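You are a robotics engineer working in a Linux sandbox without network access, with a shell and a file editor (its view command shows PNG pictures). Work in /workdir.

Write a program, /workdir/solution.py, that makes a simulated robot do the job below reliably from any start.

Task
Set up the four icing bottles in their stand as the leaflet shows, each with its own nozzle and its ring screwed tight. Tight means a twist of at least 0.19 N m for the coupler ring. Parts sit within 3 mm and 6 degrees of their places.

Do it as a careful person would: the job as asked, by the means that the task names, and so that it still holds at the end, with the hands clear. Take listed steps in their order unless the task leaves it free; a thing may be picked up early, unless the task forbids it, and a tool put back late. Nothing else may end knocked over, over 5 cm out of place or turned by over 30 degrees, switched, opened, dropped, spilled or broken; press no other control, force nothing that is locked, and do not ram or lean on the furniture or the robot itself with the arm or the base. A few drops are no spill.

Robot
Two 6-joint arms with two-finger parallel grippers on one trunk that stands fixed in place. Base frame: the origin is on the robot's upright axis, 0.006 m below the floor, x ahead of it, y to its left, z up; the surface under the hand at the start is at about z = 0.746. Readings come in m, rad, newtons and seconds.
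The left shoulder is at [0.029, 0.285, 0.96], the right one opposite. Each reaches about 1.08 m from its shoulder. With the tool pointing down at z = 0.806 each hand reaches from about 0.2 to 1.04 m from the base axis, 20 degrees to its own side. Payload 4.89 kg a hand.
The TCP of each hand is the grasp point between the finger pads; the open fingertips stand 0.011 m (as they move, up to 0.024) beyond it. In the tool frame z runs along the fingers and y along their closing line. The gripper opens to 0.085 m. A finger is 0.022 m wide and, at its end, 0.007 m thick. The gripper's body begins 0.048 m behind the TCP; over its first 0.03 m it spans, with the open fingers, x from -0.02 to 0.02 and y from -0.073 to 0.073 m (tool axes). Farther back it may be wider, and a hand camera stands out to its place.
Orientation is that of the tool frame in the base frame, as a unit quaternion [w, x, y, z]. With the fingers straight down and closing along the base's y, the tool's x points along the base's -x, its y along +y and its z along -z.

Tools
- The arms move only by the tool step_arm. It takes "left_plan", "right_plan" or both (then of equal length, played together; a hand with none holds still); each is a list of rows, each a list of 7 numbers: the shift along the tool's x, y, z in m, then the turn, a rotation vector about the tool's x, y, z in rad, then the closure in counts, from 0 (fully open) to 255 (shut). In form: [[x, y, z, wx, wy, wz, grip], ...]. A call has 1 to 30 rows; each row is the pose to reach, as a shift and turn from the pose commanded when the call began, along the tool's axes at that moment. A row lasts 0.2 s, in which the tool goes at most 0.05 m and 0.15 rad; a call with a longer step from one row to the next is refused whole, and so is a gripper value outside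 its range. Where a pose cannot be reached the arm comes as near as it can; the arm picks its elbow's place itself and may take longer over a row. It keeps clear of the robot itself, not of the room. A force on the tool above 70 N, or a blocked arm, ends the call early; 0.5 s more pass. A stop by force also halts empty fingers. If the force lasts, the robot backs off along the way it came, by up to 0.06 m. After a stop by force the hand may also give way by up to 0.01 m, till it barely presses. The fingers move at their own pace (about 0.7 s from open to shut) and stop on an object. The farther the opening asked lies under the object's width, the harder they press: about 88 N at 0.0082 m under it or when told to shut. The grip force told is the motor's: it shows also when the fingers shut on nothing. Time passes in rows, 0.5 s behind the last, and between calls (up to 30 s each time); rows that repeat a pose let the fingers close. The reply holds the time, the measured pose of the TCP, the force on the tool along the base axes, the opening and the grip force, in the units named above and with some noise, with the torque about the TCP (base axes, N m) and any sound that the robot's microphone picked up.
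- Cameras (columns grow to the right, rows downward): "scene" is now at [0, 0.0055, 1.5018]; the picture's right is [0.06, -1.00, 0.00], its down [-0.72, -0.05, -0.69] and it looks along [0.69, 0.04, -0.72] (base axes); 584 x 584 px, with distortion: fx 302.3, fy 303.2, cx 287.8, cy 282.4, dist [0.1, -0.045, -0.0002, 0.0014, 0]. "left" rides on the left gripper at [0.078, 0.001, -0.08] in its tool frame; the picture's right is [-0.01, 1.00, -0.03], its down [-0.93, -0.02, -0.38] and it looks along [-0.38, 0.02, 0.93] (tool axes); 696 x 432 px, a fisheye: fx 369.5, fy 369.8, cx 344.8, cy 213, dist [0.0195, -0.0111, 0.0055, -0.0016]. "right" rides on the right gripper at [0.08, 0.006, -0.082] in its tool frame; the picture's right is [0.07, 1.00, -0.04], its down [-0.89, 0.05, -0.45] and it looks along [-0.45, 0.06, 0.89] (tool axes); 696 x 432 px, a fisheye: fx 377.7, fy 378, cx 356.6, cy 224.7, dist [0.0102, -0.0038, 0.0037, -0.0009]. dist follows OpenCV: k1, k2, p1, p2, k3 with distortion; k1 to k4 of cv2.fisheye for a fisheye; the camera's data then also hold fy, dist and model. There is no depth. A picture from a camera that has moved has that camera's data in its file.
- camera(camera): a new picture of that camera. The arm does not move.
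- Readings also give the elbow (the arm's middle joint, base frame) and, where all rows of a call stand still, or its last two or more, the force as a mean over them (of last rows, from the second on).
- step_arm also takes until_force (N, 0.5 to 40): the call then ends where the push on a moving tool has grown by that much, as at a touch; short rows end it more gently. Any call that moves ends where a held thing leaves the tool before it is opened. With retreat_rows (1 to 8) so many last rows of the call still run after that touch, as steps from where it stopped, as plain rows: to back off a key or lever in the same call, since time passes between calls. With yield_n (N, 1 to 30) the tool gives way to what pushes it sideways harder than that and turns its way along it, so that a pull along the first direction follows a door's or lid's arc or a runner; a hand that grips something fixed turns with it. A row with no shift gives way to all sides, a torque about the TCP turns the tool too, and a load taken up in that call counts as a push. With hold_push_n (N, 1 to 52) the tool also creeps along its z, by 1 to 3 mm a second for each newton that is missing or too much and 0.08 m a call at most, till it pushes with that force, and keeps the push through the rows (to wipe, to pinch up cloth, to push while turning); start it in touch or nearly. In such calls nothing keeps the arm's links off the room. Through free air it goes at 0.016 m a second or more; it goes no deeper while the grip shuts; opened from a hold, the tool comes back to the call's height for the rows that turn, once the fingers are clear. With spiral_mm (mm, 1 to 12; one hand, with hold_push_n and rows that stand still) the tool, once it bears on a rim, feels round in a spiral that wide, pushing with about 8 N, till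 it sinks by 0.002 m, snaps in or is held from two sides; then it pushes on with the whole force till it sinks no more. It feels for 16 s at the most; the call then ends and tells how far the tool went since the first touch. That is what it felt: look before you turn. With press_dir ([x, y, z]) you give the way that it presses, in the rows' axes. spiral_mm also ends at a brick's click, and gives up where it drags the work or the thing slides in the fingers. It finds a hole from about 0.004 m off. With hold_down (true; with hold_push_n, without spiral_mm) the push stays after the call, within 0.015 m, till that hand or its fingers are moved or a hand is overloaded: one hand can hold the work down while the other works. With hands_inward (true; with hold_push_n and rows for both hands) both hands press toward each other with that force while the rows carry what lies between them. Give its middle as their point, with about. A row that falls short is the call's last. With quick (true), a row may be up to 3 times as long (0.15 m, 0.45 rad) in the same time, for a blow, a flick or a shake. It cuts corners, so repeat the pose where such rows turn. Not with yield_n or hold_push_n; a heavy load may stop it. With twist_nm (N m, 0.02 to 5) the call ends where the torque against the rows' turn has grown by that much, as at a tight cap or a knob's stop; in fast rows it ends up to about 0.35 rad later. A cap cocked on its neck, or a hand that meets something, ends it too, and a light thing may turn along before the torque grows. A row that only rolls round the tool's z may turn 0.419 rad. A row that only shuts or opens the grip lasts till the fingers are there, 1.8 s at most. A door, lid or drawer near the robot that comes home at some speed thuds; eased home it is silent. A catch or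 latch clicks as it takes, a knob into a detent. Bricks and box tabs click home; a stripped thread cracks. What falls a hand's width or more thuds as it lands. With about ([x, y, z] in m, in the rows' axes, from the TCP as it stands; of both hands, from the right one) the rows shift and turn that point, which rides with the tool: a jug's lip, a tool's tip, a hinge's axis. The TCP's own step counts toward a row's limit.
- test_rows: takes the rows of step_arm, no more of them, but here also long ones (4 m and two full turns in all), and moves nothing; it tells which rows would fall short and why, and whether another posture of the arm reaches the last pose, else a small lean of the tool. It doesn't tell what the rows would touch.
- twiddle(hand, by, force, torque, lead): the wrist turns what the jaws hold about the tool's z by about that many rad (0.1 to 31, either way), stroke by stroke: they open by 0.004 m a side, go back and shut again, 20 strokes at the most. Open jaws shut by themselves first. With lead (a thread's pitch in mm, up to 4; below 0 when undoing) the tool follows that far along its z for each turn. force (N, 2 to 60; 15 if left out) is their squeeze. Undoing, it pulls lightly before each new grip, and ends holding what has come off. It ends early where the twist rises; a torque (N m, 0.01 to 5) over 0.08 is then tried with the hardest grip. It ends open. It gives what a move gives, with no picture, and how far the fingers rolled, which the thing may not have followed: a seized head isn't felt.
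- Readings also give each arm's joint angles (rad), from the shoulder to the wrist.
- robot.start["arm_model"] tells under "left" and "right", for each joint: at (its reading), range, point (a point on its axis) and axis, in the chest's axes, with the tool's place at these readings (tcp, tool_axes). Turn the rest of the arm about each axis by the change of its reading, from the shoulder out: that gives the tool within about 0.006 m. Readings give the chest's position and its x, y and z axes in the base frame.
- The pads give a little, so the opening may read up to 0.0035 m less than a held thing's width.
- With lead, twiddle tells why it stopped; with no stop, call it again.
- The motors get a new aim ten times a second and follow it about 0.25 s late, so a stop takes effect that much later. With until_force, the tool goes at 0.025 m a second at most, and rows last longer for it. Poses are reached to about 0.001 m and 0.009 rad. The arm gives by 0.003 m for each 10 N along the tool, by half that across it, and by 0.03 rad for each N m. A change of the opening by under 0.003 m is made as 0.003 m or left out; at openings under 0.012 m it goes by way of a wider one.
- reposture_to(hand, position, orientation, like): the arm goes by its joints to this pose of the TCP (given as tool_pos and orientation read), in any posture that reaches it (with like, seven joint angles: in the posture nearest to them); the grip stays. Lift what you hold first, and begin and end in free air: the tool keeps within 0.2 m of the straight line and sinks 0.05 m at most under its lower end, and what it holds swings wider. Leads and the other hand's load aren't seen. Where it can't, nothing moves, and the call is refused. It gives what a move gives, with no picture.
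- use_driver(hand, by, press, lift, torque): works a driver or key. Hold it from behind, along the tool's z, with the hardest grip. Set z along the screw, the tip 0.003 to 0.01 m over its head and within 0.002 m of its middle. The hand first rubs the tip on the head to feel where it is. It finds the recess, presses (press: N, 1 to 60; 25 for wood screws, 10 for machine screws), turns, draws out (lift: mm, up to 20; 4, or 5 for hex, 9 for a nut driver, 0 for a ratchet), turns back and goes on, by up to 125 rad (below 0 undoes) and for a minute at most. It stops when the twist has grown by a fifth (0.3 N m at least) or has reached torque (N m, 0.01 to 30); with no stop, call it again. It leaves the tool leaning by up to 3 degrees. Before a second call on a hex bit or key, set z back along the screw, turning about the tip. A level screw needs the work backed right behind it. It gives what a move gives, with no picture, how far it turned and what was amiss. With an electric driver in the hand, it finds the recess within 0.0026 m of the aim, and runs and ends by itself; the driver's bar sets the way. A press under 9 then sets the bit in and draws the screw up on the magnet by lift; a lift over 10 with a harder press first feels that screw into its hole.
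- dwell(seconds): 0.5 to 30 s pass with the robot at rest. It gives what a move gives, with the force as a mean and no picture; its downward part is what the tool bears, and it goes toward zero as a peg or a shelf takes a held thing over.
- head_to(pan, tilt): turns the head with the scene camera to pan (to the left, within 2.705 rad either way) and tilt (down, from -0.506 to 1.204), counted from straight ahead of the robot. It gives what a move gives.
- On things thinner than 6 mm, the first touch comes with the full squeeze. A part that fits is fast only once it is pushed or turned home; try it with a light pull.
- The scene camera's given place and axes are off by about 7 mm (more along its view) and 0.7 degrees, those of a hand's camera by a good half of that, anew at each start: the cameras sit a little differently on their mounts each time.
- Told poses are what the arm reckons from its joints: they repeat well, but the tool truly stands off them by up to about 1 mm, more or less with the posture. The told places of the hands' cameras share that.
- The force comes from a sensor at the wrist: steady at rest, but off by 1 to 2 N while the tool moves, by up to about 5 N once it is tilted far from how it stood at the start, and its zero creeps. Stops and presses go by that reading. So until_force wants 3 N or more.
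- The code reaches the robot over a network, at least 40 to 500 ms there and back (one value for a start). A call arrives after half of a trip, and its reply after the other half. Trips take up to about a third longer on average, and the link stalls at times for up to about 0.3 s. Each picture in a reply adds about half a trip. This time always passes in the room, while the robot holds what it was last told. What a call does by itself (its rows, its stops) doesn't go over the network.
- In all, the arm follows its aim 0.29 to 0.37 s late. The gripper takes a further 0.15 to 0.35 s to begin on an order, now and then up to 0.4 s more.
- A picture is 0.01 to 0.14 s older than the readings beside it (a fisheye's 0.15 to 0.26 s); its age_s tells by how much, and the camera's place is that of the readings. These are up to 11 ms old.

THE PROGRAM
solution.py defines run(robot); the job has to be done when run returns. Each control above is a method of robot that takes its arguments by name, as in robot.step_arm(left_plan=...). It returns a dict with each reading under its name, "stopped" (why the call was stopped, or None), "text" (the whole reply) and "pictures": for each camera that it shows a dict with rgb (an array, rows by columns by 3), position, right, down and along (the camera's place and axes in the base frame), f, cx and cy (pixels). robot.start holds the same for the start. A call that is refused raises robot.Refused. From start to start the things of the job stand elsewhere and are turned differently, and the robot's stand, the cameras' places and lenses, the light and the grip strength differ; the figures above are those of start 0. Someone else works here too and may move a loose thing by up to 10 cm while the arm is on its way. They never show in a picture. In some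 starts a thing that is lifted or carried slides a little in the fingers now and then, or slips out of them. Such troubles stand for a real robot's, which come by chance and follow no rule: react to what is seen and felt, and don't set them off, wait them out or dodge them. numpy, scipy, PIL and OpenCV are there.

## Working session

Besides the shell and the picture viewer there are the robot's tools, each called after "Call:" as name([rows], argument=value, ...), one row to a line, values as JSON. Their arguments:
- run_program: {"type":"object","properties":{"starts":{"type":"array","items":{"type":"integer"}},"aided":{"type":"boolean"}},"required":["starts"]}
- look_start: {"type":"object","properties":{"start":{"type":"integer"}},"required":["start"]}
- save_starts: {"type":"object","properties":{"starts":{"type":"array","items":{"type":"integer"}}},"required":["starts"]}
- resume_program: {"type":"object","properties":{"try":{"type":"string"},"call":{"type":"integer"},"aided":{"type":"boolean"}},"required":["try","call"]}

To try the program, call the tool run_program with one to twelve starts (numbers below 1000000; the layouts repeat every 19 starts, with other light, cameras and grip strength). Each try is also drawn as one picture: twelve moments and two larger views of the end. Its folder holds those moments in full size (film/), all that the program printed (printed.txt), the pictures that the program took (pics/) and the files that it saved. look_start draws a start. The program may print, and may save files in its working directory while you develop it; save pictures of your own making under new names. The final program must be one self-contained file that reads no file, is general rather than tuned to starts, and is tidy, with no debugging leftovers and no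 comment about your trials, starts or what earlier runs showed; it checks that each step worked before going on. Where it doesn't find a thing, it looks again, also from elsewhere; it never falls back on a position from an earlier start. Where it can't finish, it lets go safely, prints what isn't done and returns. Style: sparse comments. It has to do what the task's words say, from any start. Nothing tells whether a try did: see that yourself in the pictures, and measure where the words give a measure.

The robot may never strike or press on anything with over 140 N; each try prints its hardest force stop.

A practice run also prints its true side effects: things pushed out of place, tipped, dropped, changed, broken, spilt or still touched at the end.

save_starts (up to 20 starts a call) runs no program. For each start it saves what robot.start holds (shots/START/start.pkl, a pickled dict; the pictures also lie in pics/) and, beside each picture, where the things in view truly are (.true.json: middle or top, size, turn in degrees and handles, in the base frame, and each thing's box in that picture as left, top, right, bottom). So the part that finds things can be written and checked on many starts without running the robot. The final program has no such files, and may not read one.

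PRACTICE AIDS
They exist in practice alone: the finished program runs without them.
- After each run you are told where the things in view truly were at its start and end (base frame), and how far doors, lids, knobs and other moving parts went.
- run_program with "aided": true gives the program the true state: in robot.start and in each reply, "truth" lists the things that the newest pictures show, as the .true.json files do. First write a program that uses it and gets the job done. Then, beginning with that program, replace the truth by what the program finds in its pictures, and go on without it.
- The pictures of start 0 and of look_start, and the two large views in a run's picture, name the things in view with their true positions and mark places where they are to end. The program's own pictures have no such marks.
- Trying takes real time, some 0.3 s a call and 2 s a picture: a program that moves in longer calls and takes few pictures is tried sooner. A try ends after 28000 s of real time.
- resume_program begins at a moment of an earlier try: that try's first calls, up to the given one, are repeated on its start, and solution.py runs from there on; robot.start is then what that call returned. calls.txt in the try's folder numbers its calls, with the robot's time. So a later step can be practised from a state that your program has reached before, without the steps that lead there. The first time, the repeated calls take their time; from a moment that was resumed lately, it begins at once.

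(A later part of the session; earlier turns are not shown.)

```bash
cd /workdir && cat dev/p4_find.py dev/p5_parts.py dev/p6_arm.py
```

```text
# Finding the large things in a picture

GRID = 0.004


def match_pattern(views, images, z, area, half, paint, yaws, noise):
    """Where the level pattern paint(x, y) at height z correlates best with the views' images, and how well."""
    def cells(reach):
        return np.meshgrid(*(GRID * np.arange(-round(r / GRID), round(r / GRID) + 1) for r in reach), indexing="ij")

    pattern = cv2.GaussianBlur(paint(*cells(half)).astype(np.float32), (0, 0), 0.7)
    middle, reach = np.mean(area, 1), np.ptp(area, axis=1) / 2
    x, y = cells([norm(reach) + max(half)] * 2)
    top, seen = 0, 0
    for view, image in zip(views, images):
        pixels = view.project(np.stack([x + middle[0], y + middle[1], np.full_like(x, z)], -1))
        shown = view.shows(pixels)[..., None].astype(np.float32)
        top, seen = top + shown * np.atleast_3d(view.sample(pixels, image)), seen + shown
    if not np.any(seen):
        return -1, None
    top = np.where(seen > 0, top / np.maximum(seen, 1), np.median((top / np.maximum(seen, 1))[seen[..., 0] > 0], axis=0))
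    grain = np.random.default_rng(0).normal(0, noise, top.shape).astype(np.float32)
    inner = tuple(slice(n // 2, -(n // 2)) for n in pattern.shape[:2])
    spots, best = np.stack([x[inner], y[inner]], -1), (-1, None)
    for yaw in yaws:
        warp = cv2.getRotationMatrix2D(((len(x) - 1) / 2,) * 2, -np.degrees(yaw), 1)
        scores = cv2.matchTemplate(np.atleast_3d(cv2.warpAffine(top, warp, x.shape, borderMode=cv2.BORDER_REPLICATE))
                                   + grain, pattern, cv2.TM_CCOEFF_NORMED)
        places = spots @ yawed(yaw)[:2, :2].T
        scores[np.any(np.abs(places) > reach, -1)] = -1
        at = np.unravel_index(scores.argmax(), scores.shape)
        if scores[at] > best[0]:
            best = scores[at], Pose([*(middle + places[at]), z], yawed(yaw))
    return best


def within(x, y, centre, half):
    return (np.abs(x - centre[0]) < half[0]) & (np.abs(y - centre[1]) < half[1])


def around(pose, reach):
    return pose.p[:2, None] + vec(-reach, reach)


def spot_stand(views, table, area=((0.3, 0.95), (-0.4, 0.45))):
    def paint(x, y):
        out = np.where(within(x, y, (0, 0), (0.15, 0.05)), 225.0, 160.0)[..., None] * np.ones(3)
        for at, rgb in zip(POCKET_X, LABEL_RGB):
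            out[within(x, y, (at, POCKET_Y), (POCKET_HALF, POCKET_HALF))] = 125
            out[within(x, y, (at, -0.0335), (0.025, 0.008))] = rgb * 0.85
        return out

    score, pose = match_pattern(views, [view.image for view in views], table + STAND_HEIGHT, area, (0.175, 0.075),
                                paint, np.radians(np.arange(0, 360, 4)), 4)
    return pose if score > 0.35 else None


def spot_pan(views, table, area=((0.4, 1.0), (-0.6, 0.2))):
    def paint(x, y):
        return np.where(within(x, y, MAT_AT, MAT_HALF), 1.0, np.where(within(x, y, (0, 0), PAN_HALF), -0.6, 0.0))

    def blueness(view):
        image = np.log((view.image[..., 2] + 8) / (view.image[..., 0] + 8))
        ground = view.project(grid((0.4, 0.85), (-0.45, 0.45), 0.025) + table * UP)
        return np.clip(image - np.median(np.r_[view.sample(ground, image)[view.shows(ground)], 0]), -0.2, 0.3).astype(np.float32)

    score, pose = match_pattern(views, [blueness(view) for view in views], table + PAN_RIM, area, PAN_HALF + 0.02,
                                paint, np.radians(np.arange(0, 360, 4)), 0.03)
    return pose if score > 0.45 else None


def spot_leaflet(view, table):
    """The middle of the leaflet's lower edge; x points away from its face."""
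    def paint(x, y):
        return ((x > 0) & (np.abs(y) < 0.21 + 0.08 * x)) * 1.0

    score, pose = match_pattern([view], [np.log(view.image.min(-1) + 8)], table, [(0.7, 1.15), (-0.4, 0.4)], (0.04, 0.26),
                                paint, np.radians(np.arange(-24, 25, 2)), 0.06)
    return pose if score > 0.5 else None


def spot_wall(view, table):
    """The line where the table meets the lighter wall on its left; y points into the wall."""
    brightness = np.log(view.image.mean(-1) + 8)
    along, offsets, best = np.linspace(-0.25, 0.3, 40), np.arange(0.4, 0.98, 0.004), (0.02, None)
    for yaw in np.radians(np.arange(-20, 21)):
        R = yawed(yaw)
        line = vec(0.7, 0, table) + offsets[:, None, None] * vec(0, 1, 0) + along[:, None] * R[:, 0]
        step = np.subtract(*(view.sample(view.project(line + s * R[:, 1]), brightness) for s in (0.012, -0.012)))
        score = np.percentile(step, 35, axis=1)
        if score.max() > best[0]:
            best = score.max(), Pose([0.7, offsets[score.argmax()], table], R)
    return best[1]


# Finding and measuring the parts

def leanings(*rings):
    """Directions in rings round the upright, each given as (tilt in degrees, number)."""
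    return vec(*[np.cos(np.radians(tilt)) * UP + np.sin(np.radians(tilt)) * level(2 * np.pi * k / n)
                 for tilt, n in rings for k in range(n)])


def posed(shape, middle, axis):
    return Pose(middle - axis * shape.height / 2, swing(UP, axis))


def middle_of(shape, pose):
    return pose.p + pose.axis * shape.height / 2


def turned_in_place(shape, pose, R):
    return Pose(middle_of(shape, pose), pose.R @ R).backed(shape.height / 2)


def best_fit(fits):
    return max(fits, key=lambda fit: np.mean(fit[1]))


def edge_scores(shape, views, middles, axes):
    """How well the views' edges bear out the shape, for each middle and each axis."""
    spots, normals = shape.templates
    bins = (np.angle(normals) * 8 / np.pi + 32.5).astype(np.float32)
    total, weight = np.zeros((len(middles), len(axes))), np.zeros(len(middles))
    for view in views:
        centre = view.project(middles)
        seen = np.flatnonzero(view.shows(centre, 10) & (norm(view.eye - middles) < 0.55))
        toward = view.eye - middles[seen]
        worth = np.clip((0.6 - norm(toward)) / 0.3, 0, 1)
        toward, centre = unit(toward), centre[seen] @ (1, 1j)
        slopes = np.stack([view.project(middles[seen] + 1e-3 * d) @ (1, 1j) - centre for d in np.eye(3)], 1) * 1e3
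        for k, axis in enumerate(axes):
            cos = np.clip(toward @ axis, -1, 1)
            row = np.round(np.degrees(np.arccos(cos)) / TEMPLATE_STEP).astype(int)
            scale = (slopes * unit(axis - cos[:, None] * toward)).sum(1).astype(np.complex64)
            pixels = centre.astype(np.complex64)[:, None] + scale[:, None] * spots[row] + (0.5 + 0.5j)
            u, v = (np.clip(c, 0, n - 1).astype(np.int32) for c, n in zip((pixels.real, pixels.imag), view.size))
            direction = (bins[row] + np.angle(scale)[:, None] * np.float32(8 / np.pi)).astype(np.int32) & 7
            total[seen, k] += worth * view.edges.take((v * int(view.size[0]) + u) * 8 + direction).mean(1)
        weight[seen] += worth
    return total / (weight[:, None] + 0.5)


def fit_part(shape, views, guess, shift=0.004, tilt=0.15, reaches=(5, 4, 3, 2, 2), hidden=None):
    """The pose near the guess that lays the shape's outline on edges, and the share of it that lies on them."""
    views = [view for view in views if view.shows(view.project(guess.place(shape.surface))).mean() > 0.25]
    if not views:
        return guess, 0.0

    def pose_of(x):
        return turned_in_place(shape, guess, turn(x[3:])).shifted(x[:3])

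    def outlines(x):
        pose = pose_of(x)
        found = [shape.outline(pose, view.eye) for view in views]
        if hidden:
            found = [(*o[:3], o[3] & ~hidden(o[0], view.eye)) for o, view in zip(found, views)]
        return list(zip(views, found))

    x, support = fit_edges(outlines, np.zeros(6), np.r_[np.ones(3) * shift, tilt, tilt, 0.2], reaches)
    return pose_of(x), support[:, 0].sum() / max(support[:, 1].sum(), 30)


def locate(shape, views, guess, reach=(0.004, 0.004, 0.004), lean=16, trust=0.03, **options):
    """Like fit_part, for a guess that may be further off."""
    middles = middle_of(shape, guess) + vec(*itertools.product(*(np.arange(-r, r + 1e-4, 0.002) for r in reach)))
    axes = leanings((0, 1), *[(tilt, tilt) for tilt in range(8, lean + 1, 8)]) @ guess.R.T
    scores = edge_scores(shape, views, middles, axes)
    starts = [guess] + [Pose(middles[scores[:, k].argmax()] - axes[k] * shape.height / 2, swing(guess.axis, axes[k]) @ guess.R)
                        for k in np.argsort(-scores.max(0))[:3]]
    fits = [fit_part(shape, views, start, **options) for start in starts]
    return max(fits, key=lambda fit: fit[1] + trust * (fit is fits[0]))


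def held_pose(part, view, expected):
    """Where a part is in the fingers. One picture tells depth badly, so only a clear slide or tip is believed."""
    pose, support = locate(part.shape, [view], expected, vec(0.006, 0.006, 0.01), 16, 0.08, shift=0.001, tilt=0.1)
    pivot = expected.place(part.waist * UP)
    slide = (pose.place(part.waist * UP) - pivot) @ view.tool.R * (1, 0, 1)
    tip = rotvec(swing(expected.axis, pose.axis))
    slid = norm(np.cross(view.tool.R @ slide, unit(pivot - view.eye))) > 0.0015
    log("in hand", slide * 1e3, slid, np.degrees(tip @ view.tool.R), support)
    if support < 0.45:
        return expected
    return Pose(pivot + slid * view.tool.R @ slide, turn(tip * (norm(tip) > 0.05)) @ expected.R).backed(part.waist)


def colour_of(views, shape, pose):
    """A part's colour, against the white of the stand."""
    points = pose.place(np.outer(np.linspace(0.15, 0.65, 6) * shape.height, UP))
    samples = []
    for view in views:
        across = 0.4 * shape.radius * frame_along(unit(view.eye - pose.p))[:, :2].T
        pixels = view.project((points[:, None] + np.vstack([across, -across])).reshape(-1, 3))
        samples.append(view.sample(pixels)[view.shows(pixels)] / view.white)
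    samples = np.vstack(samples)
    return np.median(samples, 0) if len(samples) else np.ones(3)


def proposals(shape, views, ground, axes, count, least):
    """The likeliest poses of the shape when it rests on these points."""
    rest = -((shape.surface - shape.height / 2 * UP) @ np.array([swing(UP, a)[2] for a in axes]).T).min(0).round(3)
    scores = np.empty((len(ground), len(axes)))
    for height in np.unique(rest):
        scores[:, rest == height] = edge_scores(shape, views, ground + height * UP, axes[rest == height])
    best, found = scores.max(1), []
    while len(found) < count and best.max() > least:
        i = best.argmax()
        k = scores[i].argmax()
        found.append(posed(shape, ground[i] + rest[k] * UP, axes[k]))
        best[norm(ground[:, :2] - ground[i, :2]) < shape.radius] = 0
    return found


def tint_mismatch(seen, expected):
    seen, expected = seen + 0.01, vec(*expected) + 0.01
    return np.hypot(norm(seen / seen.sum() - expected / expected.sum()) / 0.045, np.log(seen.sum() / expected.sum()) / 0.3)


class Part:
    """A bottle, nozzle or ring. Its pose has the middle of its base as origin and is None while it is missing."""
    lookalikes = [(0, 0, 0)]

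    def __init__(self, tint, shape):
        self.tint, self.shape = tint, shape
        self.pose = self.last_seen = None
        self.seated = False
        self.failed_grasps = []

    def __str__(self):
        return f"the {self.tint} {type(self).__name__.lower()}"

    @property
    def middle(self):
        return middle_of(self.shape, self.pose)

    def distance(self, points):
        return self.shape.distance(self.pose.local(points))

    def hides(self, points, eye):
        return self.shape.hides(self.pose.local(points), self.pose.local(eye), 0.0005)

    def rest_at(self, pose):
        if pose.tilt < 0.06:
            pose = Pose(middle_of(self.shape, pose) - self.shape.height / 2 * UP, swing(pose.axis, UP) @ pose.R)
        self.pose = pose

    def lose(self, near=None):
        self.last_seen = self.middle if near is None else near
        self.pose, self.seated = None, False


class Bottle(Part):
    rough, resting, lookalikes = ANY_BOTTLE, leanings((0, 1), (90, 60)), np.outer((0, 0.52, 1.05), UP)
    width, waist, entry, clearing, lying = 0.042, 0.072, 0.028, 0.046, 90


class Nozzle(Part):
    rough, resting = ANY_CONE, leanings((0, 1), (86, 30), (103, 30))
    width, waist, entry, clearing, lying = 0.0225, 0.01, 0.01, 0.042, 102


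class Ring(Part):
    rough, resting, lookalikes = RING, leanings((0, 1), (25, 8), (90, 20), (180, 1)), [(0, 0, 0), (np.pi, 0, 0)]
    width, waist, entry, clearing, lying = 0.036, 0.01, 0.045, 0.062, 90
    tight = False


def recognise(parts, views, ground, others):
    """Finds loose parts of one kind that rest on the ground points, clear of the others; returns those it found."""
    kind, claims = type(parts[0]), []
    for guess in proposals(kind.rough, views, ground, kind.resting, len(parts) + 6, 0.4):
        if any(other.distance(middle_of(kind.rough, guess)[None])[0] < 0.004 for other in others):
            continue
        tint, fits = colour_of(views, kind.rough, guess), {}
        for part in parts:
            mismatch = tint_mismatch(tint, TINTS[part.tint])
            if mismatch > 3.3:
                continue
            if part.shape not in fits:
                fits[part.shape] = best_fit(locate(part.shape, views, turned_in_place(kind.rough, guess, turn(by)))
                                            for by in kind.lookalikes)
            pose, support = fits[part.shape]
            moved = 0.03 if part.pose is None else min(norm(pose.p - part.pose.p), 0.04)
            if support > 0.53:
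                claims.append((support - 0.01 * mismatch ** 2 - moved, part, pose))
    found = []
    for _, part, pose in sorted(claims, key=lambda claim: -claim[0]):
        middle = middle_of(part.shape, pose)[None]
        if part not in found and all(other.distance(middle)[0] > 0.006 for other in found + others):
            part.rest_at(pose)
            found.append(part)
    return found


# The arms

UPPER_ARM, FOREARM, WRIST_SIDE, WRIST_LINK, HAND_LENGTH = 0.425, 0.392, 0.134, 0.1, 0.242
ARM_RADII = (0.05, 0.055, 0.055, 0.06, 0.07, 0.07, 0.065, 0.06, 0.06, 0.06, 0.06, 0.07, 0.08)
ROLL_LIMIT, BEND_LIMIT = 2.95, 4.65
OPEN, SQUEEZE = 0.085, 0.0045


class Stuck(Exception):
    """A step cannot be done."""


class Missing(Stuck):
    """A part cannot be found."""


def fingertip(opening):
    """How far the fingertips stand beyond the TCP."""
    return np.sqrt(0.0575 ** 2 - (opening / 2 - 0.0057) ** 2) - 0.033


def counts(opening):
    return float(np.interp(opening, (0, 0.0083, 0.0182, 0.0323, 0.0452, 0.0584, 0.0723, 0.085),
                           (255, 230, 200, 160, 120, 80, 40, 0)))


def finger_parts(opening):
    """Pad and linkage of the finger on +y, as balls (x, y, z, radius) in the tool's axes."""
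    y, z = opening * 500, fingertip(opening) * 1000
    rim = [(0, 0), (3.5, 0), (7, 0), (7, 3), (10, 6)] + [(13.5, d) for d in (6, 10, 14, 19, 25, 31)] \
        + [(0, d) for d in (4, 9, 15, 22, 30, 37)]
    pad = [(x, y + out, z - back, 0) for x in np.linspace(-11, 11, 7) for out, back in rim]
    links = [(x, *at, 7) for x in (-12.5, 0, 12.5) for at in np.linspace((y + 7.5, z - 44.5), (13, -77), 6)]
    links += [(x, y + 17, z - 49, 7) for x in (-7, 7)]
    links += [(x, *at, 8) for x in (-10, 10) for at in np.linspace((y + 25, z - 53), (62, -72 - y / 3), 5)]
    return vec(*pad) / 1000, vec(*links) / 1000


PALM = vec(*[(x, y, -58, 10) for x in (-8, 8) for y in (-12, 0, 12)], (0, 25, -80, 19), (0, -25, -80, 19),
           (0, 0, -118, 38), (0, 0, -150, 38), (0, 0, -190, 42), (0, 0, -242, 45), (0, 0, -270, 45), (52, 0, -115, 12),
           *[(-45, y, z, 15) for y in (-7, 7) for z in (-94, -113)]) / 1000


class Posture:
    """How an arm stands for a pose of its tool."""

    def __init__(self, arm, tool):
        centre = tool.p - HAND_LENGTH * tool.axis - arm.base
        self.bearing = heading(centre) + arm.sign * np.arcsin(min(1, WRIST_SIDE / norm(centre[:2])))
        M = yawed(-self.bearing) @ tool.R @ DOWN
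        self.pitch, self.lean = np.arctan2(M[0, 2], M[2, 2]), -np.arcsin(np.clip(M[1, 2], -1, 1))
        self.roll = np.arctan2(M[1, 0], M[1, 1])
        out, side = level(self.bearing), arm.sign * level(self.bearing + np.pi / 2)
        link = np.cos(self.pitch) * out - np.sin(self.pitch) * UP
        wrist = centre - WRIST_LINK * link + WRIST_SIDE * side
        self.span = np.hypot(wrist @ out, wrist[2])
        lift = np.arctan2(wrist[2], wrist @ out) + np.arccos(np.clip(
            (UPPER_ARM ** 2 + self.span ** 2 - FOREARM ** 2) / (2 * UPPER_ARM * self.span), -1, 1))
        elbow = UPPER_ARM * (np.cos(lift) * out + np.sin(lift) * UP)
        self.forearm = arm.base + np.linspace(wrist, elbow, 8)
        joints = [centre - k * link for k in (0.04, 0.08, 0.11)] + [wrist - 0.065 * side, wrist - 0.02 * side]
        self.balls = np.c_[np.vstack([arm.base + np.array(joints), self.forearm]), ARM_RADII]
        bend = np.pi - np.arctan2((wrist - elbow) @ out, (elbow - wrist)[2]) - self.pitch
        self.possible = (0.24 < self.span < UPPER_ARM + FOREARM - 0.008 and abs(self.roll) < ROLL_LIMIT and bend < BEND_LIMIT
                         and abs(self.lean) < 1.2 and -1.75 < self.pitch < 1.3 and centre @ out > 0.2)

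    @property
    def angles(self):
        return vec(self.bearing, self.pitch, self.lean, self.roll)

    @property
    def strain(self):
        return (max(0, self.span - 0.78) / 0.03) ** 2 + (max(0, abs(self.lean) - 0.8) / 0.4) ** 2 \
            + (max(0, abs(self.roll) - 1.6) / 1.5) ** 2


def from_angles(bearing, pitch, lean, roll):
    return yawed(bearing) @ turn([0, pitch, 0]) @ turn([lean, 0, 0]) @ yawed(roll) @ DOWN


def eased(length, step):
    """Fractions of a move, row by row, with a soft start and end."""
    n = int(np.ceil(length / step))
    speeds = np.r_[0.35, 0.7, np.ones(n - 2), 0.7, 0.35] if n > 2 else np.r_[0.5, np.ones(max(n - 1, 0)), 0.5]
    return np.cumsum(speeds) / speeds.sum()


class Link:
    """The robot and its latest readings."""

    def __init__(self, robot):
        self.robot, self.state = robot, dict(robot.start)

    def call(self, name, **arguments):
        try:
            reply = getattr(self.robot, name)(**arguments)
        except self.robot.Refused as refusal:
            raise Stuck(f"{name} was refused: {refusal}") from refusal
        self.state.update(reply)
        log_text(reply)
        return reply


class Arm:
    def __init__(self, link, side):
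        self.link, self.side, self.sign = link, side, 1 if side == "left" else -1
        self.base = vec(*link.state["arm_model"][side]["point"][0]) + link.state["chest position"]
        self.mount, self.white = np.zeros(6), 200.0
        view = View(link.state["pictures"][side], self.mount)
        self.told_camera = self.tool.inverse() @ Pose(view.eye, view.axes)
        self.asked = OPEN
        self.load = self.held = None

    def reading(self, name):
        return np.array(self.link.state[f"{self.side}_{name}"], float)

    @property
    def tool(self):
        return Pose(self.reading("tool_pos"), Rotation.from_quat(np.roll(self.reading("orientation"), -1)).as_matrix())

    @property
    def opening(self):
        return float(np.clip(self.reading("grip_width"), 0, OPEN))

    @property
    def gripping(self):
        return self.opening > self.asked + 0.0012 and self.reading("finger_force") > 5

    @property
    def camera(self):
        return self.told_camera @ Pose(self.mount[:3], turn(self.mount[3:]))

    def hand_balls(self, opening):
        finger = np.vstack(finger_parts(opening))
        return np.vstack([finger, finger * (1, -1, 1, 1), PALM, [*self.camera.backed(0.014).p, 0.023]])

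    def picture(self):
        """A picture of the hand's camera, with what the fingers hide marked."""
        view = View(self.link.call("camera", camera=self.side)["pictures"][self.side], self.mount, self.white)
        view.tool = Pose(view.told_eye, view.told_axes) @ self.told_camera.inverse()
        for balls, mirror in itertools.product(finger_parts(self.opening), (1, -1)):
            points = np.vstack([balls[:, :3] + balls[:, 3:] * d for d in np.vstack([np.eye(3), -np.eye(3)])])
            view.block(view.tool.place(points * (1, mirror, 1)), 5 if self.mount.any() else 22)
        return view

    def check_load(self):
        if self.load and not self.gripping:
            part, self.load = self.load, None
            part.lose(self.tool.p)
            raise Stuck(f"{part} slipped out of the fingers")

    def follow(self, poses, **options):
        """Takes the tool through these poses, a row each; returns why it stopped, if it did."""
        while poses:
            start, rows = self.tool, []
            for pose in poses[:30]:
                step = start.inverse() @ pose
                if norm(rotvec(step.R)) > 2.8:
                    break
                rows.append([*map(float, step.p), *map(float, rotvec(step.R)), counts(self.asked)])
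            poses = poses[len(rows):]
            stopped = self.link.call("step_arm", **{f"{self.side}_plan": rows}, **options)["stopped"]
            self.check_load()
            if stopped:
                return stopped
        return None

    def line(self, goal, step=0.03, rest=1, **options):
        """A straight move, for short ways and small turns."""
        start = self.tool
        spin = rotvec(start.R.T @ goal.R)
        parts = eased(max(norm(goal.p - start.p), norm(spin) * step / 0.08), step)
        return self.follow([Pose(start.p + s * (goal.p - start.p), start.R @ turn(s * spin)) for s in parts]
                           + [goal] * rest, **options)

    def settle(self, goal, **options):
        if norm(goal.p - self.tool.p) > 0.0003 or norm(rotvec(self.tool.R.T @ goal.R)) > 0.004:
            return self.line(goal, **options)
        return None

    def feel_in(self):
        """Presses the load down and feels round till it sinks."""
        rows = [[0, 0, 0, 0, 0, 0, counts(self.asked)]] * 3
        self.link.call("step_arm", **{f"{self.side}_plan": rows}, hold_push_n=6, spiral_mm=4,
                       press_dir=[float(c) for c in -self.tool.R[2]])
        log("feel", self.link.state["stopped"], self.tool.p, self.link.state["text"].split("head pan")[-1])
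        self.check_load()

    def grip(self, opening):
        self.asked = opening
        self.link.call("step_arm", **{f"{self.side}_plan": [[0, 0, 0, 0, 0, 0, counts(opening)]] * 2})
```

```bash
cd /workdir && cat dev/p7_world.py dev/p8_plan.py dev/z_rec.py
```

```text
# What is known of the table, and the ways through it

class World:
    def __init__(self, arms):
        self.arms, self.table = arms, TABLE_GUESS
        self.scene = self.stand = self.pan = self.leaflet = self.wall = None
        self.parts = []
        self.unknown_below = 0.14
        self.doubt = 0.035

    def distance(self, points, skip=()):
        """Distance from each point to the nearest thing."""
        d = points[:, 2] - self.table - self.unknown_below
        q = self.wall.local(points)
        d = np.minimum(d, -q[:, 1] - self.doubt)
        d = np.minimum(d, prism_distance(q[:, 1] + 1.22, q[:, 2], -1, 0.09))
        q = self.leaflet.local(points)
        d = np.minimum(d, 0.2 - q[:, 0])
        face = np.maximum(0.437 * q[:, 2] - 0.899 * q[:, 0], np.abs(q[:, 1]) - 0.21)
        d = np.minimum(d, np.maximum(face, q[:, 2] - 0.27) - self.doubt)
        low = np.flatnonzero(points[:, 2] < self.table + 0.3)
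        points, near = points[low], d[low]
        if self.stand not in skip:
            near = np.minimum(near, box_distance(self.stand.local(points), (0, 0, -0.02), (0.15, 0.05, 0.02)))
        if self.pan is not None:
            q = self.pan.local(points)
            z, edge = q[:, 2] + PAN_RIM, box_distance(q[:, :2], 0, PAN_HALF - 0.012) - 0.012
            peg = norm(q[:, None, :2] - PEGS).min(1) - 0.0075
            for sideways, top in ((edge, PAN_FLOOR), (np.abs(edge + 0.003) - 0.003, PAN_RIM), (peg, PEG_TOP),
                                  (box_distance(q[:, :2], MAT_AT, MAT_HALF), PAN_RIM)):
                near = np.minimum(near, prism_distance(sideways, z, -1, top))
        for part in self.parts:
            if part.pose is not None and part not in skip:
                close = norm(points - part.middle) < 0.2
                near[close] = np.minimum(near[close], part.distance(points[close]))
        d[low] = near
        return d

    def floor(self, points):
        """Height of whatever level surface lies under each point."""
        z = np.full(points.shape[:-1], self.table)
        if self.pan is not None:
            x, y, _ = np.moveaxis(self.pan.local(points), -1, 0)
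            z = z + np.where(within(x, y, MAT_AT, MAT_HALF), PAN_RIM, PAN_FLOOR * within(x, y, (0, 0), PAN_HALF))
        x, y, _ = np.moveaxis(self.stand.local(points), -1, 0)
        return np.where(within(x, y, (0, 0), (0.15, 0.05)), self.stand.p[2], z)

    def on_table(self, points, margin):
        across = self.wall.local(points)[:, 1]
        return (across < -margin) & (across > margin - 1.22) & (self.leaflet.local(points)[:, 0] < 0.2 - margin)

    def ground(self, points):
        """Points at every height at which a part may rest there."""
        points = points[self.on_table(points, 0.01)]
        points[:, 2] = self.floor(points) + 0.001
        uneven = box_distance(self.pan.local(points)[:, :2], 0, PAN_HALF) < 0.02
        return np.vstack([points[~uneven]] + [points[uneven] * (1, 1, 0) + (self.table + z) * UP
                                              for z in (0.002, 0.008, PAN_RIM)])

    def free_spots(self, part):
        """A few places on the bare table with room round them, near the middle between the arms."""
        spots = grid((0.42, 0.8), (-0.35, 0.35), 0.02) + self.table * UP
        round_about = np.vstack([r * leanings((90, 12)) for r in (0.02, 0.045, 0.07)]) + 0.01 * UP
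        room = self.distance((spots[:, None] + round_about).reshape(-1, 3), (part,)).reshape(len(spots), -1).min(1)
        spots, found = spots[(room > 0.009) & self.plain(spots)], []
        while len(spots) and len(found) < 4:
            found.append(spots[(norm(spots[:, :2] - (0.55, 0)) + 0.5 * norm(spots - part.middle)).argmin()])
            spots = spots[norm(spots - found[-1]) > 0.1]
        return found

    def plain(self, spots):
        """Where the head's first picture shows no edge of anything nearby."""
        pixels = self.scene.project(spots[:, None] + grid((-0.03, 0.03), (-0.03, 0.03), 0.01))
        return self.scene.sample(pixels, self.scene.edges.max(-1)).max(1) < 0.5

    def move_stand(self, stand):
        change = stand @ self.stand.inverse()
        for part in self.parts:
            if part.seated:
                part.pose = change @ part.pose
        self.stand = stand

    def hider(self, *seen):
        """A test of which points are hidden from an eye by the stand or by parts other than these."""
        def hidden(points, eye):
            out = box_distance(self.stand.local(points), (0, 0, -0.021), (0.15, 0.05, 0.02)) < 0
            for part in self.parts:
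                if part.pose is not None and part not in seen:
                    behind = norm(np.cross(unit(points - eye), part.middle - eye)) < 0.6 * part.shape.height + 0.012
                    if behind.any():
                        out[behind] |= part.hides(points[behind], eye)
            return out

        return hidden

    def rest(self, arm):
        y = min(0.45, self.wall.place(vec(-0.25, -0.27, 0))[1]) if arm.side == "left" else -0.55
        return Pose([0.42, y, self.table + 0.27], DOWN)

    def gaps(self, arm, tools, opening, skip=(), load=None, alone=False):
        """Least gap to anything at each pose of the tool, -1 where it is out of reach; alone: the other arm rests."""
        hand = arm.hand_balls(opening)
        bulk = hand[hand[:, 3] > 0.011]
        # Fingertips may come close to things; the rest of the arm keeps further off.
        hand[:, 3] += np.where(hand[:, 3] > 0.011, 0.005, 0)
        if load is not None:
            hand = np.vstack([hand, load])
        other = next(a for a in self.arms if a is not arm)
        aside = self.rest(other) if alone else other.tool
        others = np.vstack([Posture(other, aside).balls, np.c_[aside.place(bulk[:, :3]), bulk[:, 3]], [*aside.p, 0.06]])
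        gaps = np.full(len(tools), -1.0)
        postures = [(i, Posture(arm, tool)) for i, tool in enumerate(tools)]
        postures = [(i, posture) for i, posture in postures if posture.possible]
        for first in range(0, len(postures), 100):
            batch = postures[first:first + 100]
            balls = np.array([np.vstack([np.c_[tools[i].place(hand[:, :3]), hand[:, 3]], p.balls + (0, 0, 0, 0.01)])
                              for i, p in batch])
            least = (self.distance(balls[..., :3].reshape(-1, 3), skip).reshape(len(batch), -1) - balls[..., 3]).min(1)
            for (i, posture), own, gap in zip(batch, balls, least):
                own = own[own[:, 3] > 0.012]
                apart = (norm(own[:, None, :3] - others[:, :3]) - own[:, 3:] - others[:, 3]).min() - 0.02
                front = own[:len(bulk)][bulk[:, 2] > -0.16]
                folded = (norm(front[:, None, :3] - posture.forearm) - front[:, 3:]).min() - 0.055
                gaps[i] = min(gap, apart, max(folded, 0.03) if folded > 0 else folded)
        return gaps

    def route(self, arm, goal, opening):
        """Rows of a clear way to the goal, as low as will do, or None."""
        start = arm.tool
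        first, last = Posture(arm, start).angles, Posture(arm, goal).angles
        load, skip = None, (arm.load,)
        if arm.load:
            load = np.pad(arm.held.place(arm.load.shape.surface), ((0, 0), (0, 1)))
        ends = self.gaps(arm, [start, goal], opening, skip, load)
        ends[0] = ends[0] if ends[0] > -1 else 0.01
        pace = 0.75 if arm.load else 1.0

        def leg(a, b, s0, s1):
            spin = np.abs(last - first) * (s1 - s0)
            length = max(norm(b - a), (np.hypot(spin[1] + spin[3], spin[2]) + spin[0]) * 0.045 / 0.14)
            if length < 0.001:
                return []
            return [Pose(a + s * (b - a), from_angles(*(first + (s0 + s * (s1 - s0)) * (last - first))))
                    for s in eased(length, 0.045 * pace)]

        def via(p, height, inward):
            return vec(*(p - inward * unit(p - arm.base))[:2], max(p[2], height))

        low, high = sorted((start.p[2], goal.p[2]))
        options = [(low, 0)] + [(high + rise, inward) for rise in (0, 0.03, 0.06, 0.1, 0.15, 0.22)
                                for inward in (0, 0.04, 0.1)]
        best = -np.inf, None
        for height, inward in options:
            a, b = via(start.p, height, inward), via(goal.p, height, inward)
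            rows = leg(start.p, a, 0, 0) + leg(a, b, 0, 1) + leg(b, goal.p, 1, 1) + [goal]
            halves = [Pose((u.p + v.p) / 2, u.R @ turn(rotvec(u.R.T @ v.R) / 2)) for u, v in zip([start] + rows, rows)]
            way = np.array([pose.p for pose in rows + halves])
            need = np.minimum(0.022, np.minimum(ends[0] + 0.2 * norm(way - start.p), ends[1] + 0.2 * norm(way - goal.p)))
            spare = (self.gaps(arm, rows + halves, opening, skip, load) - need).min()
            if spare > -0.003:
                return rows
            best = max(best, (spare, rows), key=lambda option: option[0])
        return best[1] if best[0] > -0.01 else None

    def viewpoints(self, arm, target, distance, tilts):
        """Clear poses of the tool from which its camera looks at the target, from as near the distance as may be."""
        turns = [yawed(bearing) @ turn([0, -tilt, 0]) @ DOWN
                 for tilt in tilts for bearing in np.radians(np.arange(-180, 180, 30))]
        found = []
        for more in (0, 0.03, 0.07):
            tools = [Pose(target - R @ (arm.camera.p + (distance + more) * arm.camera.axis), R) for R in turns]
            clear = self.gaps(arm, tools, OPEN) > 0.015
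            found += [tool for tool, ok in zip(tools, clear) if ok and Posture(arm, tool).strain < 1]
            turns = [R for R, ok in zip(turns, clear) if not ok]
        return found

    def coverage(self, arm, points, wanted, distance):
        """Poses of the tool that between them show each point from so many clearly different sides."""
        targets = [points.mean(0)]
        while norm(points[:, None] - targets).min(1).max() > 0.11:
            far = points[norm(points[:, None] - targets).min(1).argmax()]
            targets.append(far + 0.05 * unit(targets[0] - far))
        tools = [tool for target in targets for tool in self.viewpoints(arm, target, distance, (-0.1, 0.25))]
        if not tools:
            return []
        cameras = [tool @ arm.camera for tool in tools]
        x, y, z = np.moveaxis([camera.local(points) for camera in cameras], -1, 0)
        lines = np.array([camera.p - points for camera in cameras])
        worth = (np.abs(x) < z) * (y > -0.55 * z) * (y < 0.25 * z) * np.clip(2.2 - norm(lines) / distance, 0, 1)
        need, novelty, chosen = np.full(len(points), float(wanted)), np.ones(worth.shape), []
        while len(chosen) < 12:
            gain = np.minimum(worth * novelty, need)
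            best = (gain * (0.3 + need / wanted)).sum(1).argmax()
            if chosen and gain[best].mean() < 0.12:
                break
            need -= gain[best]
            apart = np.clip(norm(unit(lines) - unit(lines[best])) / 0.5, 0, 1)
            novelty = np.minimum(novelty, np.where(worth[best] > 0, apart, 1))
            chosen.append(tools[best])
        return chosen


# Choosing a hand and a grasp

HOVER = 0.05
Grasp = namedtuple("Grasp", "pose width cost lean")
Plan = namedtuple("Plan", "cost arm grasp width opening spin goal")


def grasps(part):
    """Poses of the tool in the part's axes. A level hand has no room at the stand, so its load goes in with a lean."""
    bottle = isinstance(part, Bottle)
    angles = (15, 30, 45, 60, 75, 90) + (() if bottle else (120, 135) if isinstance(part, Ring) else (82, 105))
    for degrees in (0, *angles, *np.negative(angles)):
        slant, side = np.radians(abs(degrees)), np.sign(degrees)
        R = turn([0, side * slant, 0]) @ DOWN
        lean = side * np.radians(78 - abs(degrees)) if isinstance(part, Nozzle) and 78 < abs(degrees) <= 90 else 0
        holds = [(0.072 - 0.011 * min(slant, 1), 0.012, 0)] if bottle else \
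            [(0.01, 0.0055, 0), (0.014, 0.0055, 1), (0.0177, 0.0055, 2)] + [(0.01, 0.0035, 1.5)] * int(slant > 1)
        for height, depth, cost in holds:
            # On a low part the pads' lowest corner stays 7 mm under the place where they touch.
            if not bottle and degrees == 0:
                depth = 0.007
            margin = 0.011 if bottle or degrees == 0 else (0.007 - depth * abs(np.cos(slant))) / np.sin(slant)
            width = 2 * part.shape.radius_at(height - 0.005) if isinstance(part, Nozzle) else part.width
            touch = vec(side * (margin - 0.011), 0, fingertip(width) - depth)
            yield Grasp(Pose(height * UP - R @ touch, R), width, cost + 4 * abs(lean), lean)
    if isinstance(part, Nozzle):
        for side in (1, -1):
            R, length = turn([side * np.pi / 2, 0, 0]), part.shape.height
            yield Grasp(Pose(length / 2 * UP - R[:, 2] * (fingertip(length) - 0.001), R), length, 4, 0)


def awkwardness(arm, tools):
    costs = np.full(len(tools), np.inf)
    for i, tool in enumerate(tools):
        posture = tool.axis[2] < 0.05 and Posture(arm, tool)
        if posture and posture.possible:
            costs[i] = (np.pi - tool.tilt) ** 2 + posture.strain
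    return costs


def passage_costs(world, arm, part, tools, width, opening, rise):
    """How awkward it is to reach each pose with open fingers, close them and lift by rise; inf where it won't do."""
    costs = awkwardness(arm, tools)
    checks = [(width, 0, 0), (opening, 0, 0), (opening, 0.004, 0), (opening, 0.012, 0), (opening, 0.027, 0),
              (opening, HOVER, 0), (width, 0, rise / 2), (width, 0, rise)]
    for span, back, up in checks:
        left = np.flatnonzero(np.isfinite(costs))
        if len(left):
            gaps = world.gaps(arm, [tools[i].backed(back).shifted(up * UP) for i in left], span, (part,), alone=True)
            costs[left] += np.where(gaps > 0.0003, 0.002 / (np.abs(gaps) + 0.001), np.inf)
    return costs


def leaning(part, goal, lean):
    return goal @ Pose(part.shape.radius * abs(lean) * UP, turn([0, lean, 0])) if goal.tilt < 0.1 else goal


def plan_move(world, part, goals, favoured):
    """The easiest way to take a part to one of these poses, or None."""
    spins = np.radians(np.arange(0, 360, 90 if isinstance(part, Bottle) else 10))
    lowest = np.cross(part.pose.axis, UP) @ part.pose.R
    if not isinstance(part, Bottle) and norm(lowest) > 0.01:
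        spins = spins + heading(lowest)
    options, plans = [], []
    for grasp, arm in itertools.product(grasps(part), world.arms):
        picks = [part.pose.spun(spin) @ grasp.pose for spin in spins]
        places = [leaning(part, goal, grasp.lean) @ grasp.pose for goal in goals]
        extra = grasp.cost + 1.5 * (arm is not favoured)
        least = extra + awkwardness(arm, picks).min() + min((np.pi - tool.tilt) ** 2 for tool in places)
        options += [(least + more, extra + more, grasp, arm, picks, places, slack) for slack, more in ((0.013, 0), (0.007, 1.2))]
    for least, extra, grasp, arm, picks, places, slack in sorted(options, key=lambda option: option[0]):
        if len(plans) == 10 or least >= min([np.inf] + [plan.cost for plan in plans]):
            break
        pick_costs = extra + passage_costs(world, arm, part, picks, grasp.width, grasp.width + slack, 0.03)
        if np.isinf(pick_costs.min()):
            continue
        for failed in part.failed_grasps:
            pick_costs += [3 * np.exp(-(np.abs(np.abs(failed.T @ tool.R) - np.eye(3)).max() / 0.4) ** 2) for tool in picks]
        place_costs = passage_costs(world, arm, part, places, grasp.width, grasp.width + 0.012, part.clearing)
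        turning = norm(np.array([Posture(arm, tool).angles for tool in picks])[:, None]
                       - [Posture(arm, tool).angles for tool in places])
        costs = pick_costs[:, None] + place_costs + 0.1 * turning
        i, j = np.unravel_index(costs.argmin(), costs.shape)
        if np.isfinite(costs[i, j]):
            plans.append(Plan(costs[i, j], arm, grasp.pose, grasp.width, grasp.width + slack, spins[i],
                              leaning(part, goals[j], grasp.lean)))
    return min(plans, key=lambda plan: plan.cost, default=None)


def landings(world, part, tilts):
    """Poses in which the part may be set down on the bare table."""
    turns = [yawed(a) @ turn([0, np.radians(tilt), 0]) for tilt in tilts for a in np.radians(np.arange(0, 360, 30))]
    found = [Pose(spot - (part.shape.surface @ R[2]).min() * UP, R) for spot in world.free_spots(part) for R in turns]
    if not found:
        raise Stuck(f"there is no room for {part}")
    return found


def plan_relay(world, part, favoured):
    """A move to the bare table, upright if it can be, for a part that cannot go straight to its place."""
    return (plan_move(world, part, landings(world, part, (0,)), favoured)
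            or plan_move(world, part, landings(world, part, (part.lying,)), favoured))


def plan_landing(world, arm):
    goals = landings(world, arm.load, (0, arm.load.lying))
    costs = passage_costs(world, arm, arm.load, [goal @ arm.held.inverse() for goal in goals],
                          arm.opening, arm.opening + 0.012, arm.load.clearing)
    if not np.isfinite(costs).any():
        raise Stuck(f"there is no room for {arm.load}")
    return goals[(costs + [goal.tilt for goal in goals]).argmin()]


def plan_turning(world, ring, favoured):
    """The easiest way to take a seated ring from straight above."""
    grasp, width, *_ = next(grasps(ring))
    spins, plans = np.radians(np.arange(0, 360, 15)), []
    for arm in world.arms:
        tools = [ring.pose.spun(spin) @ grasp for spin in spins]
        costs = passage_costs(world, arm, ring, tools, width, width + 0.013, HOVER + 0.02) + (arm is not favoured)
        costs += [0.2 * norm(rotvec(arm.tool.R.T @ tool.R)) for tool in tools]
        plans.append(Plan(costs.min(), arm, grasp, width, width + 0.013, spins[costs.argmin()], None))
    best = min(plans, key=lambda plan: plan.cost)
    return best if np.isfinite(best.cost) else None


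# ---- dev-only recorder
import pickle, time, traceback
class Rec:
    def __init__(s, robot):
        s.r = robot; s.start = robot.start; s.Refused = robot.Refused; s.log = []; s.lines = []
    def __getattr__(s, name):
        def f(**kw):
            try:
                r = getattr(s.r, name)(**kw)
            except s.Refused as e:
                s.log.append((name, kw, dict(refused=str(e)), '')); raise
            q = dict(r)
            if 'pictures' in q:
                q['pictures'] = {k: dict(v, rgb=cv2.imencode('.png', v['rgb'])[1]) for k, v in q['pictures'].items()}
            s.log.append((name, kw, q, ''))
            return r
        return f
_run = run
_print = print
def log(*a):
    REC.lines.append('[%d] ' % len(REC.log) + ' '.join('%.3f' % x if isinstance(x, float) else str(x.round(4 if np.abs(x).max() < 1.3 else 1)) if isinstance(x, np.ndarray) else str(x) for x in a))
def log_text(reply):
    for l in reply.get('text', '').split('\n'):
        if l and not l.startswith(('left_', 'right_', 'chest', 'head', 't:', 'left joints', 'right joints', 'fingers rolled', 'strokes', 'the left tool went', 'the right tool went', 'taken')) and not any(k in l for k in ('as much as was asked', 'twist at the wrist', 'torque grew', 'bears again')): log('TEXT', l[:200])
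def print(*a):
    log('PRINT', *a); _print(*a)
_init = Job.__init__
def _keep(self, robot):
    global JOB
    JOB = self; _init(self, robot)
Job.__init__ = _keep
def run(robot):
    global REC
    np.set_printoptions(precision=4, suppress=True, linewidth=170)
    REC = Rec(robot); t0 = time.time()
    try:
        _run(REC)
    except Exception:
        print(traceback.format_exc())
    finally:
        log('cpu %.0f wall %.0f' % (time.process_time(), time.time() - t0))
        open('log.txt', 'w').write('\n'.join(REC.lines) + '\n')
        for k in range(0, len(REC.log), 150):
            pickle.dump(REC.log[k:k + 150], open('log%02d.pkl' % (k // 150), 'wb'))
        pickle.dump(dict(start=robot.start, log=[], kept=dict(mounts={a.side: a.mount for a in JOB.arms}, whites={a.side: a.white for a in JOB.arms})), open('rec.pkl', 'wb'))
```

```bash
cd /workdir && cat sh.py tr.py rp.py ed.py; cat runs/013_start109/log.txt; ls runs/013_start109; cat runs/013_start109/calls.txt | head -40
```

```text
from dv import *
import sys,re
R=load_rec(sys.argv[1])
for a in sys.argv[2:]:
  lo,hi=(list(map(int,a.split('-')))*2)[:2] if '-' not in a else map(int,a.split('-'))
  for i in range(lo,hi+1):
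    n,kw,q,_=R['log'][i-1]
    side=kw.get('hand') or kw.get('camera') or ('left' if 'left_plan' in kw else 'right')
    k={a:(len(b),np.round(b[-1],3).tolist()) if 'plan' in a else b for a,b in kw.items()}
    if n=='camera' or 'refused' in q: print(i,n,k,q.get('refused','')); continue
    extra=[l for l in q['text'].split('\n') if not re.match(r'(left_|right_|chest|head|t:)',l)]
    print(i,n,k,'t',q['t'],*[q[f'{side}_{x}'] for x in ('tool_pos','force','torque','grip_width','finger_force')],extra)
from dv import *
import sys,re
R=load_rec(sys.argv[1])
for a in sys.argv[3:]:
  lo,hi=(list(map(int,a.split('-')))*2)[:2] if '-' not in a else map(int,a.split('-'))
  for i in range(lo,hi+1):
    n,kw,q,_=R['log'][i-1]
    print(i,n,list(q.get('pictures',{})),[(t['name'].split()[0],t['centre'],t.get('tilt'),t['yaw']) for t in q.get('truth',[]) if re.search(sys.argv[2],t['name'])])
# replay a recorded run with its own solution.py; dump the single-picture fits as cases
import sys,pickle,glob,cv2,numpy as np,inspect
d=sys.argv[1]
src=open(d+'/solution.py').read().split('# ---- dev-only recorder')[0]
exec(src)
R=pickle.load(open(d+'/rec.pkl','rb'))
for f in sorted(glob.glob(d+'/log??.pkl')): R['log']+=pickle.load(open(f,'rb'))
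class Rp:
    class Refused(Exception): pass
    start=R['start']; i=0
    def __getattr__(s,name):
        def f(**kw):
            n,k,q,_=R['log'][Rp.i]; Rp.i+=1; assert n==name,(Rp.i,n,name)
            if 'refused' in q: raise s.Refused(q['refused'])
            q=dict(q); q['pictures']={c:dict(v,rgb=cv2.imdecode(v['rgb'],-1)) for c,v in q.get('pictures',{}).items()}
            return q
        return f
def log(*a): pass
cases=[]
SH={id(BOTTLE):'BOTTLE',id(NECK):'NECK',id(RING):'RING',**{id(v):f'CONES["{k}"]' for k,v in CONES.items()},**{id(v):f'CAPPED["{k}"]' for k,v in CAPPED.items()}}
def hook(fn):
    def g(shape,views,guess,*a,**k):
        r=fn(shape,views,guess,*a,**k); fr=inspect.currentframe().f_back
        if 'self' in fr.f_locals and len(views)==1:
            job=fr.f_locals['self']
            cases.append(dict(dir=d,call=Rp.i,where=fr.f_code.co_name,outer=fr.f_back.f_code.co_name,shape=SH[id(shape)],guess=(guess.p,guess.R),fit=(r[0].p,r[0].R),support=r[1],truth=R['log'][Rp.i-1][2].get('truth'),
               stand=(job.world.stand.p,job.world.stand.R),parts=[p.pose and (p.pose.p,p.pose.R) for p in job.world.parts],k=job.world.parts.index(fr.f_locals.get('part') or fr.f_locals.get('ring'))))
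        return r
    return g
fit_part=hook(fit_part); locate=hook(locate)
try: run(Rp())
finally: pickle.dump(cases,open(d+'/cases.pkl','wb')); print(d,len(cases),Rp.i,len(R['log']))
def sub(p,*pairs):
    import glob
    p=glob.glob('/workdir/dev/'+p+'_*.py')[0] if '.' not in p else p
    s=open(p).read()
    for a,b in pairs:
        assert s.count(a)==1,(p,s.count(a),a); s=s.replace(a,b)
    open(p,'w').write(s)
[12] calibrate right [ 0.6812 -0.008   0.7754] -4.549 [1. 1. 1. 1. 1.]
[12] scene [230 230]
[30] pan [ 3.4 -3.5 -0.3] [-0.9624  0.0976 -0.2912] 0.885
[30] survey 8 views 
   the white ring [ 0.6306 -0.2985  0.7572] 0 
   the white ring [ 0.5865 -0.1989  0.7432] 0 
   the white ring [ 0.5385 -0.3308  0.7431] 0 
   the white ring [ 0.682  -0.4034  0.7471] 0 
   the red nozzle [ 0.8718 -0.2751  0.7574] 0 
   the silver nozzle [ 0.7212 -0.3225  0.7699] 0 
   the black nozzle [ 0.7558 -0.2078  0.7709] 0 
   the gold nozzle [ 0.8267 -0.3964  0.7479] 103
[31] PRINT Stopping: the stand cannot be measured.
[31] PRINT Not done: the blue bottle is not in its place; the green bottle is not in its place; the pink bottle is not in its place; the yellow bottle is not in its place; the silver nozzle is not in its place; the gold nozzle is not in its place; the black nozzle is not in its place; the red nozzle is not in its place; the ring of the blue bottle is not tight; the ring of the green bottle is not tight; the ring of the pink bottle is not tight; the ring of the yellow bottle is not tight.
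[31] cpu 40 wall 243
calls.txt
film
film.png
log.txt
log00.pkl
pics
printed.txt
rec.pkl
solution.py
1 4.7 s step_arm
2 7.7 s step_arm
3 7.8 s camera
4 12.2 s step_arm
5 12.3 s camera
6 16.2 s step_arm
7 16.4 s camera
8 22.1 s step_arm
9 24.9 s step_arm
10 25.1 s camera
11 29.8 s step_arm
12 29.9 s camera
13 33.2 s step_arm
14 37.8 s step_arm
15 37.9 s camera
16 40.8 s step_arm
17 40.9 s camera
18 44.9 s step_arm
19 45.0 s camera
20 48.5 s step_arm
21 48.7 s camera
22 54.5 s step_arm
23 56.5 s step_arm
24 56.6 s camera
25 59.7 s step_arm
26 59.8 s camera
27 64.2 s step_arm
28 64.3 s camera
29 67.9 s step_arm
30 68.0 s camera
31 102.3 s step_arm
```

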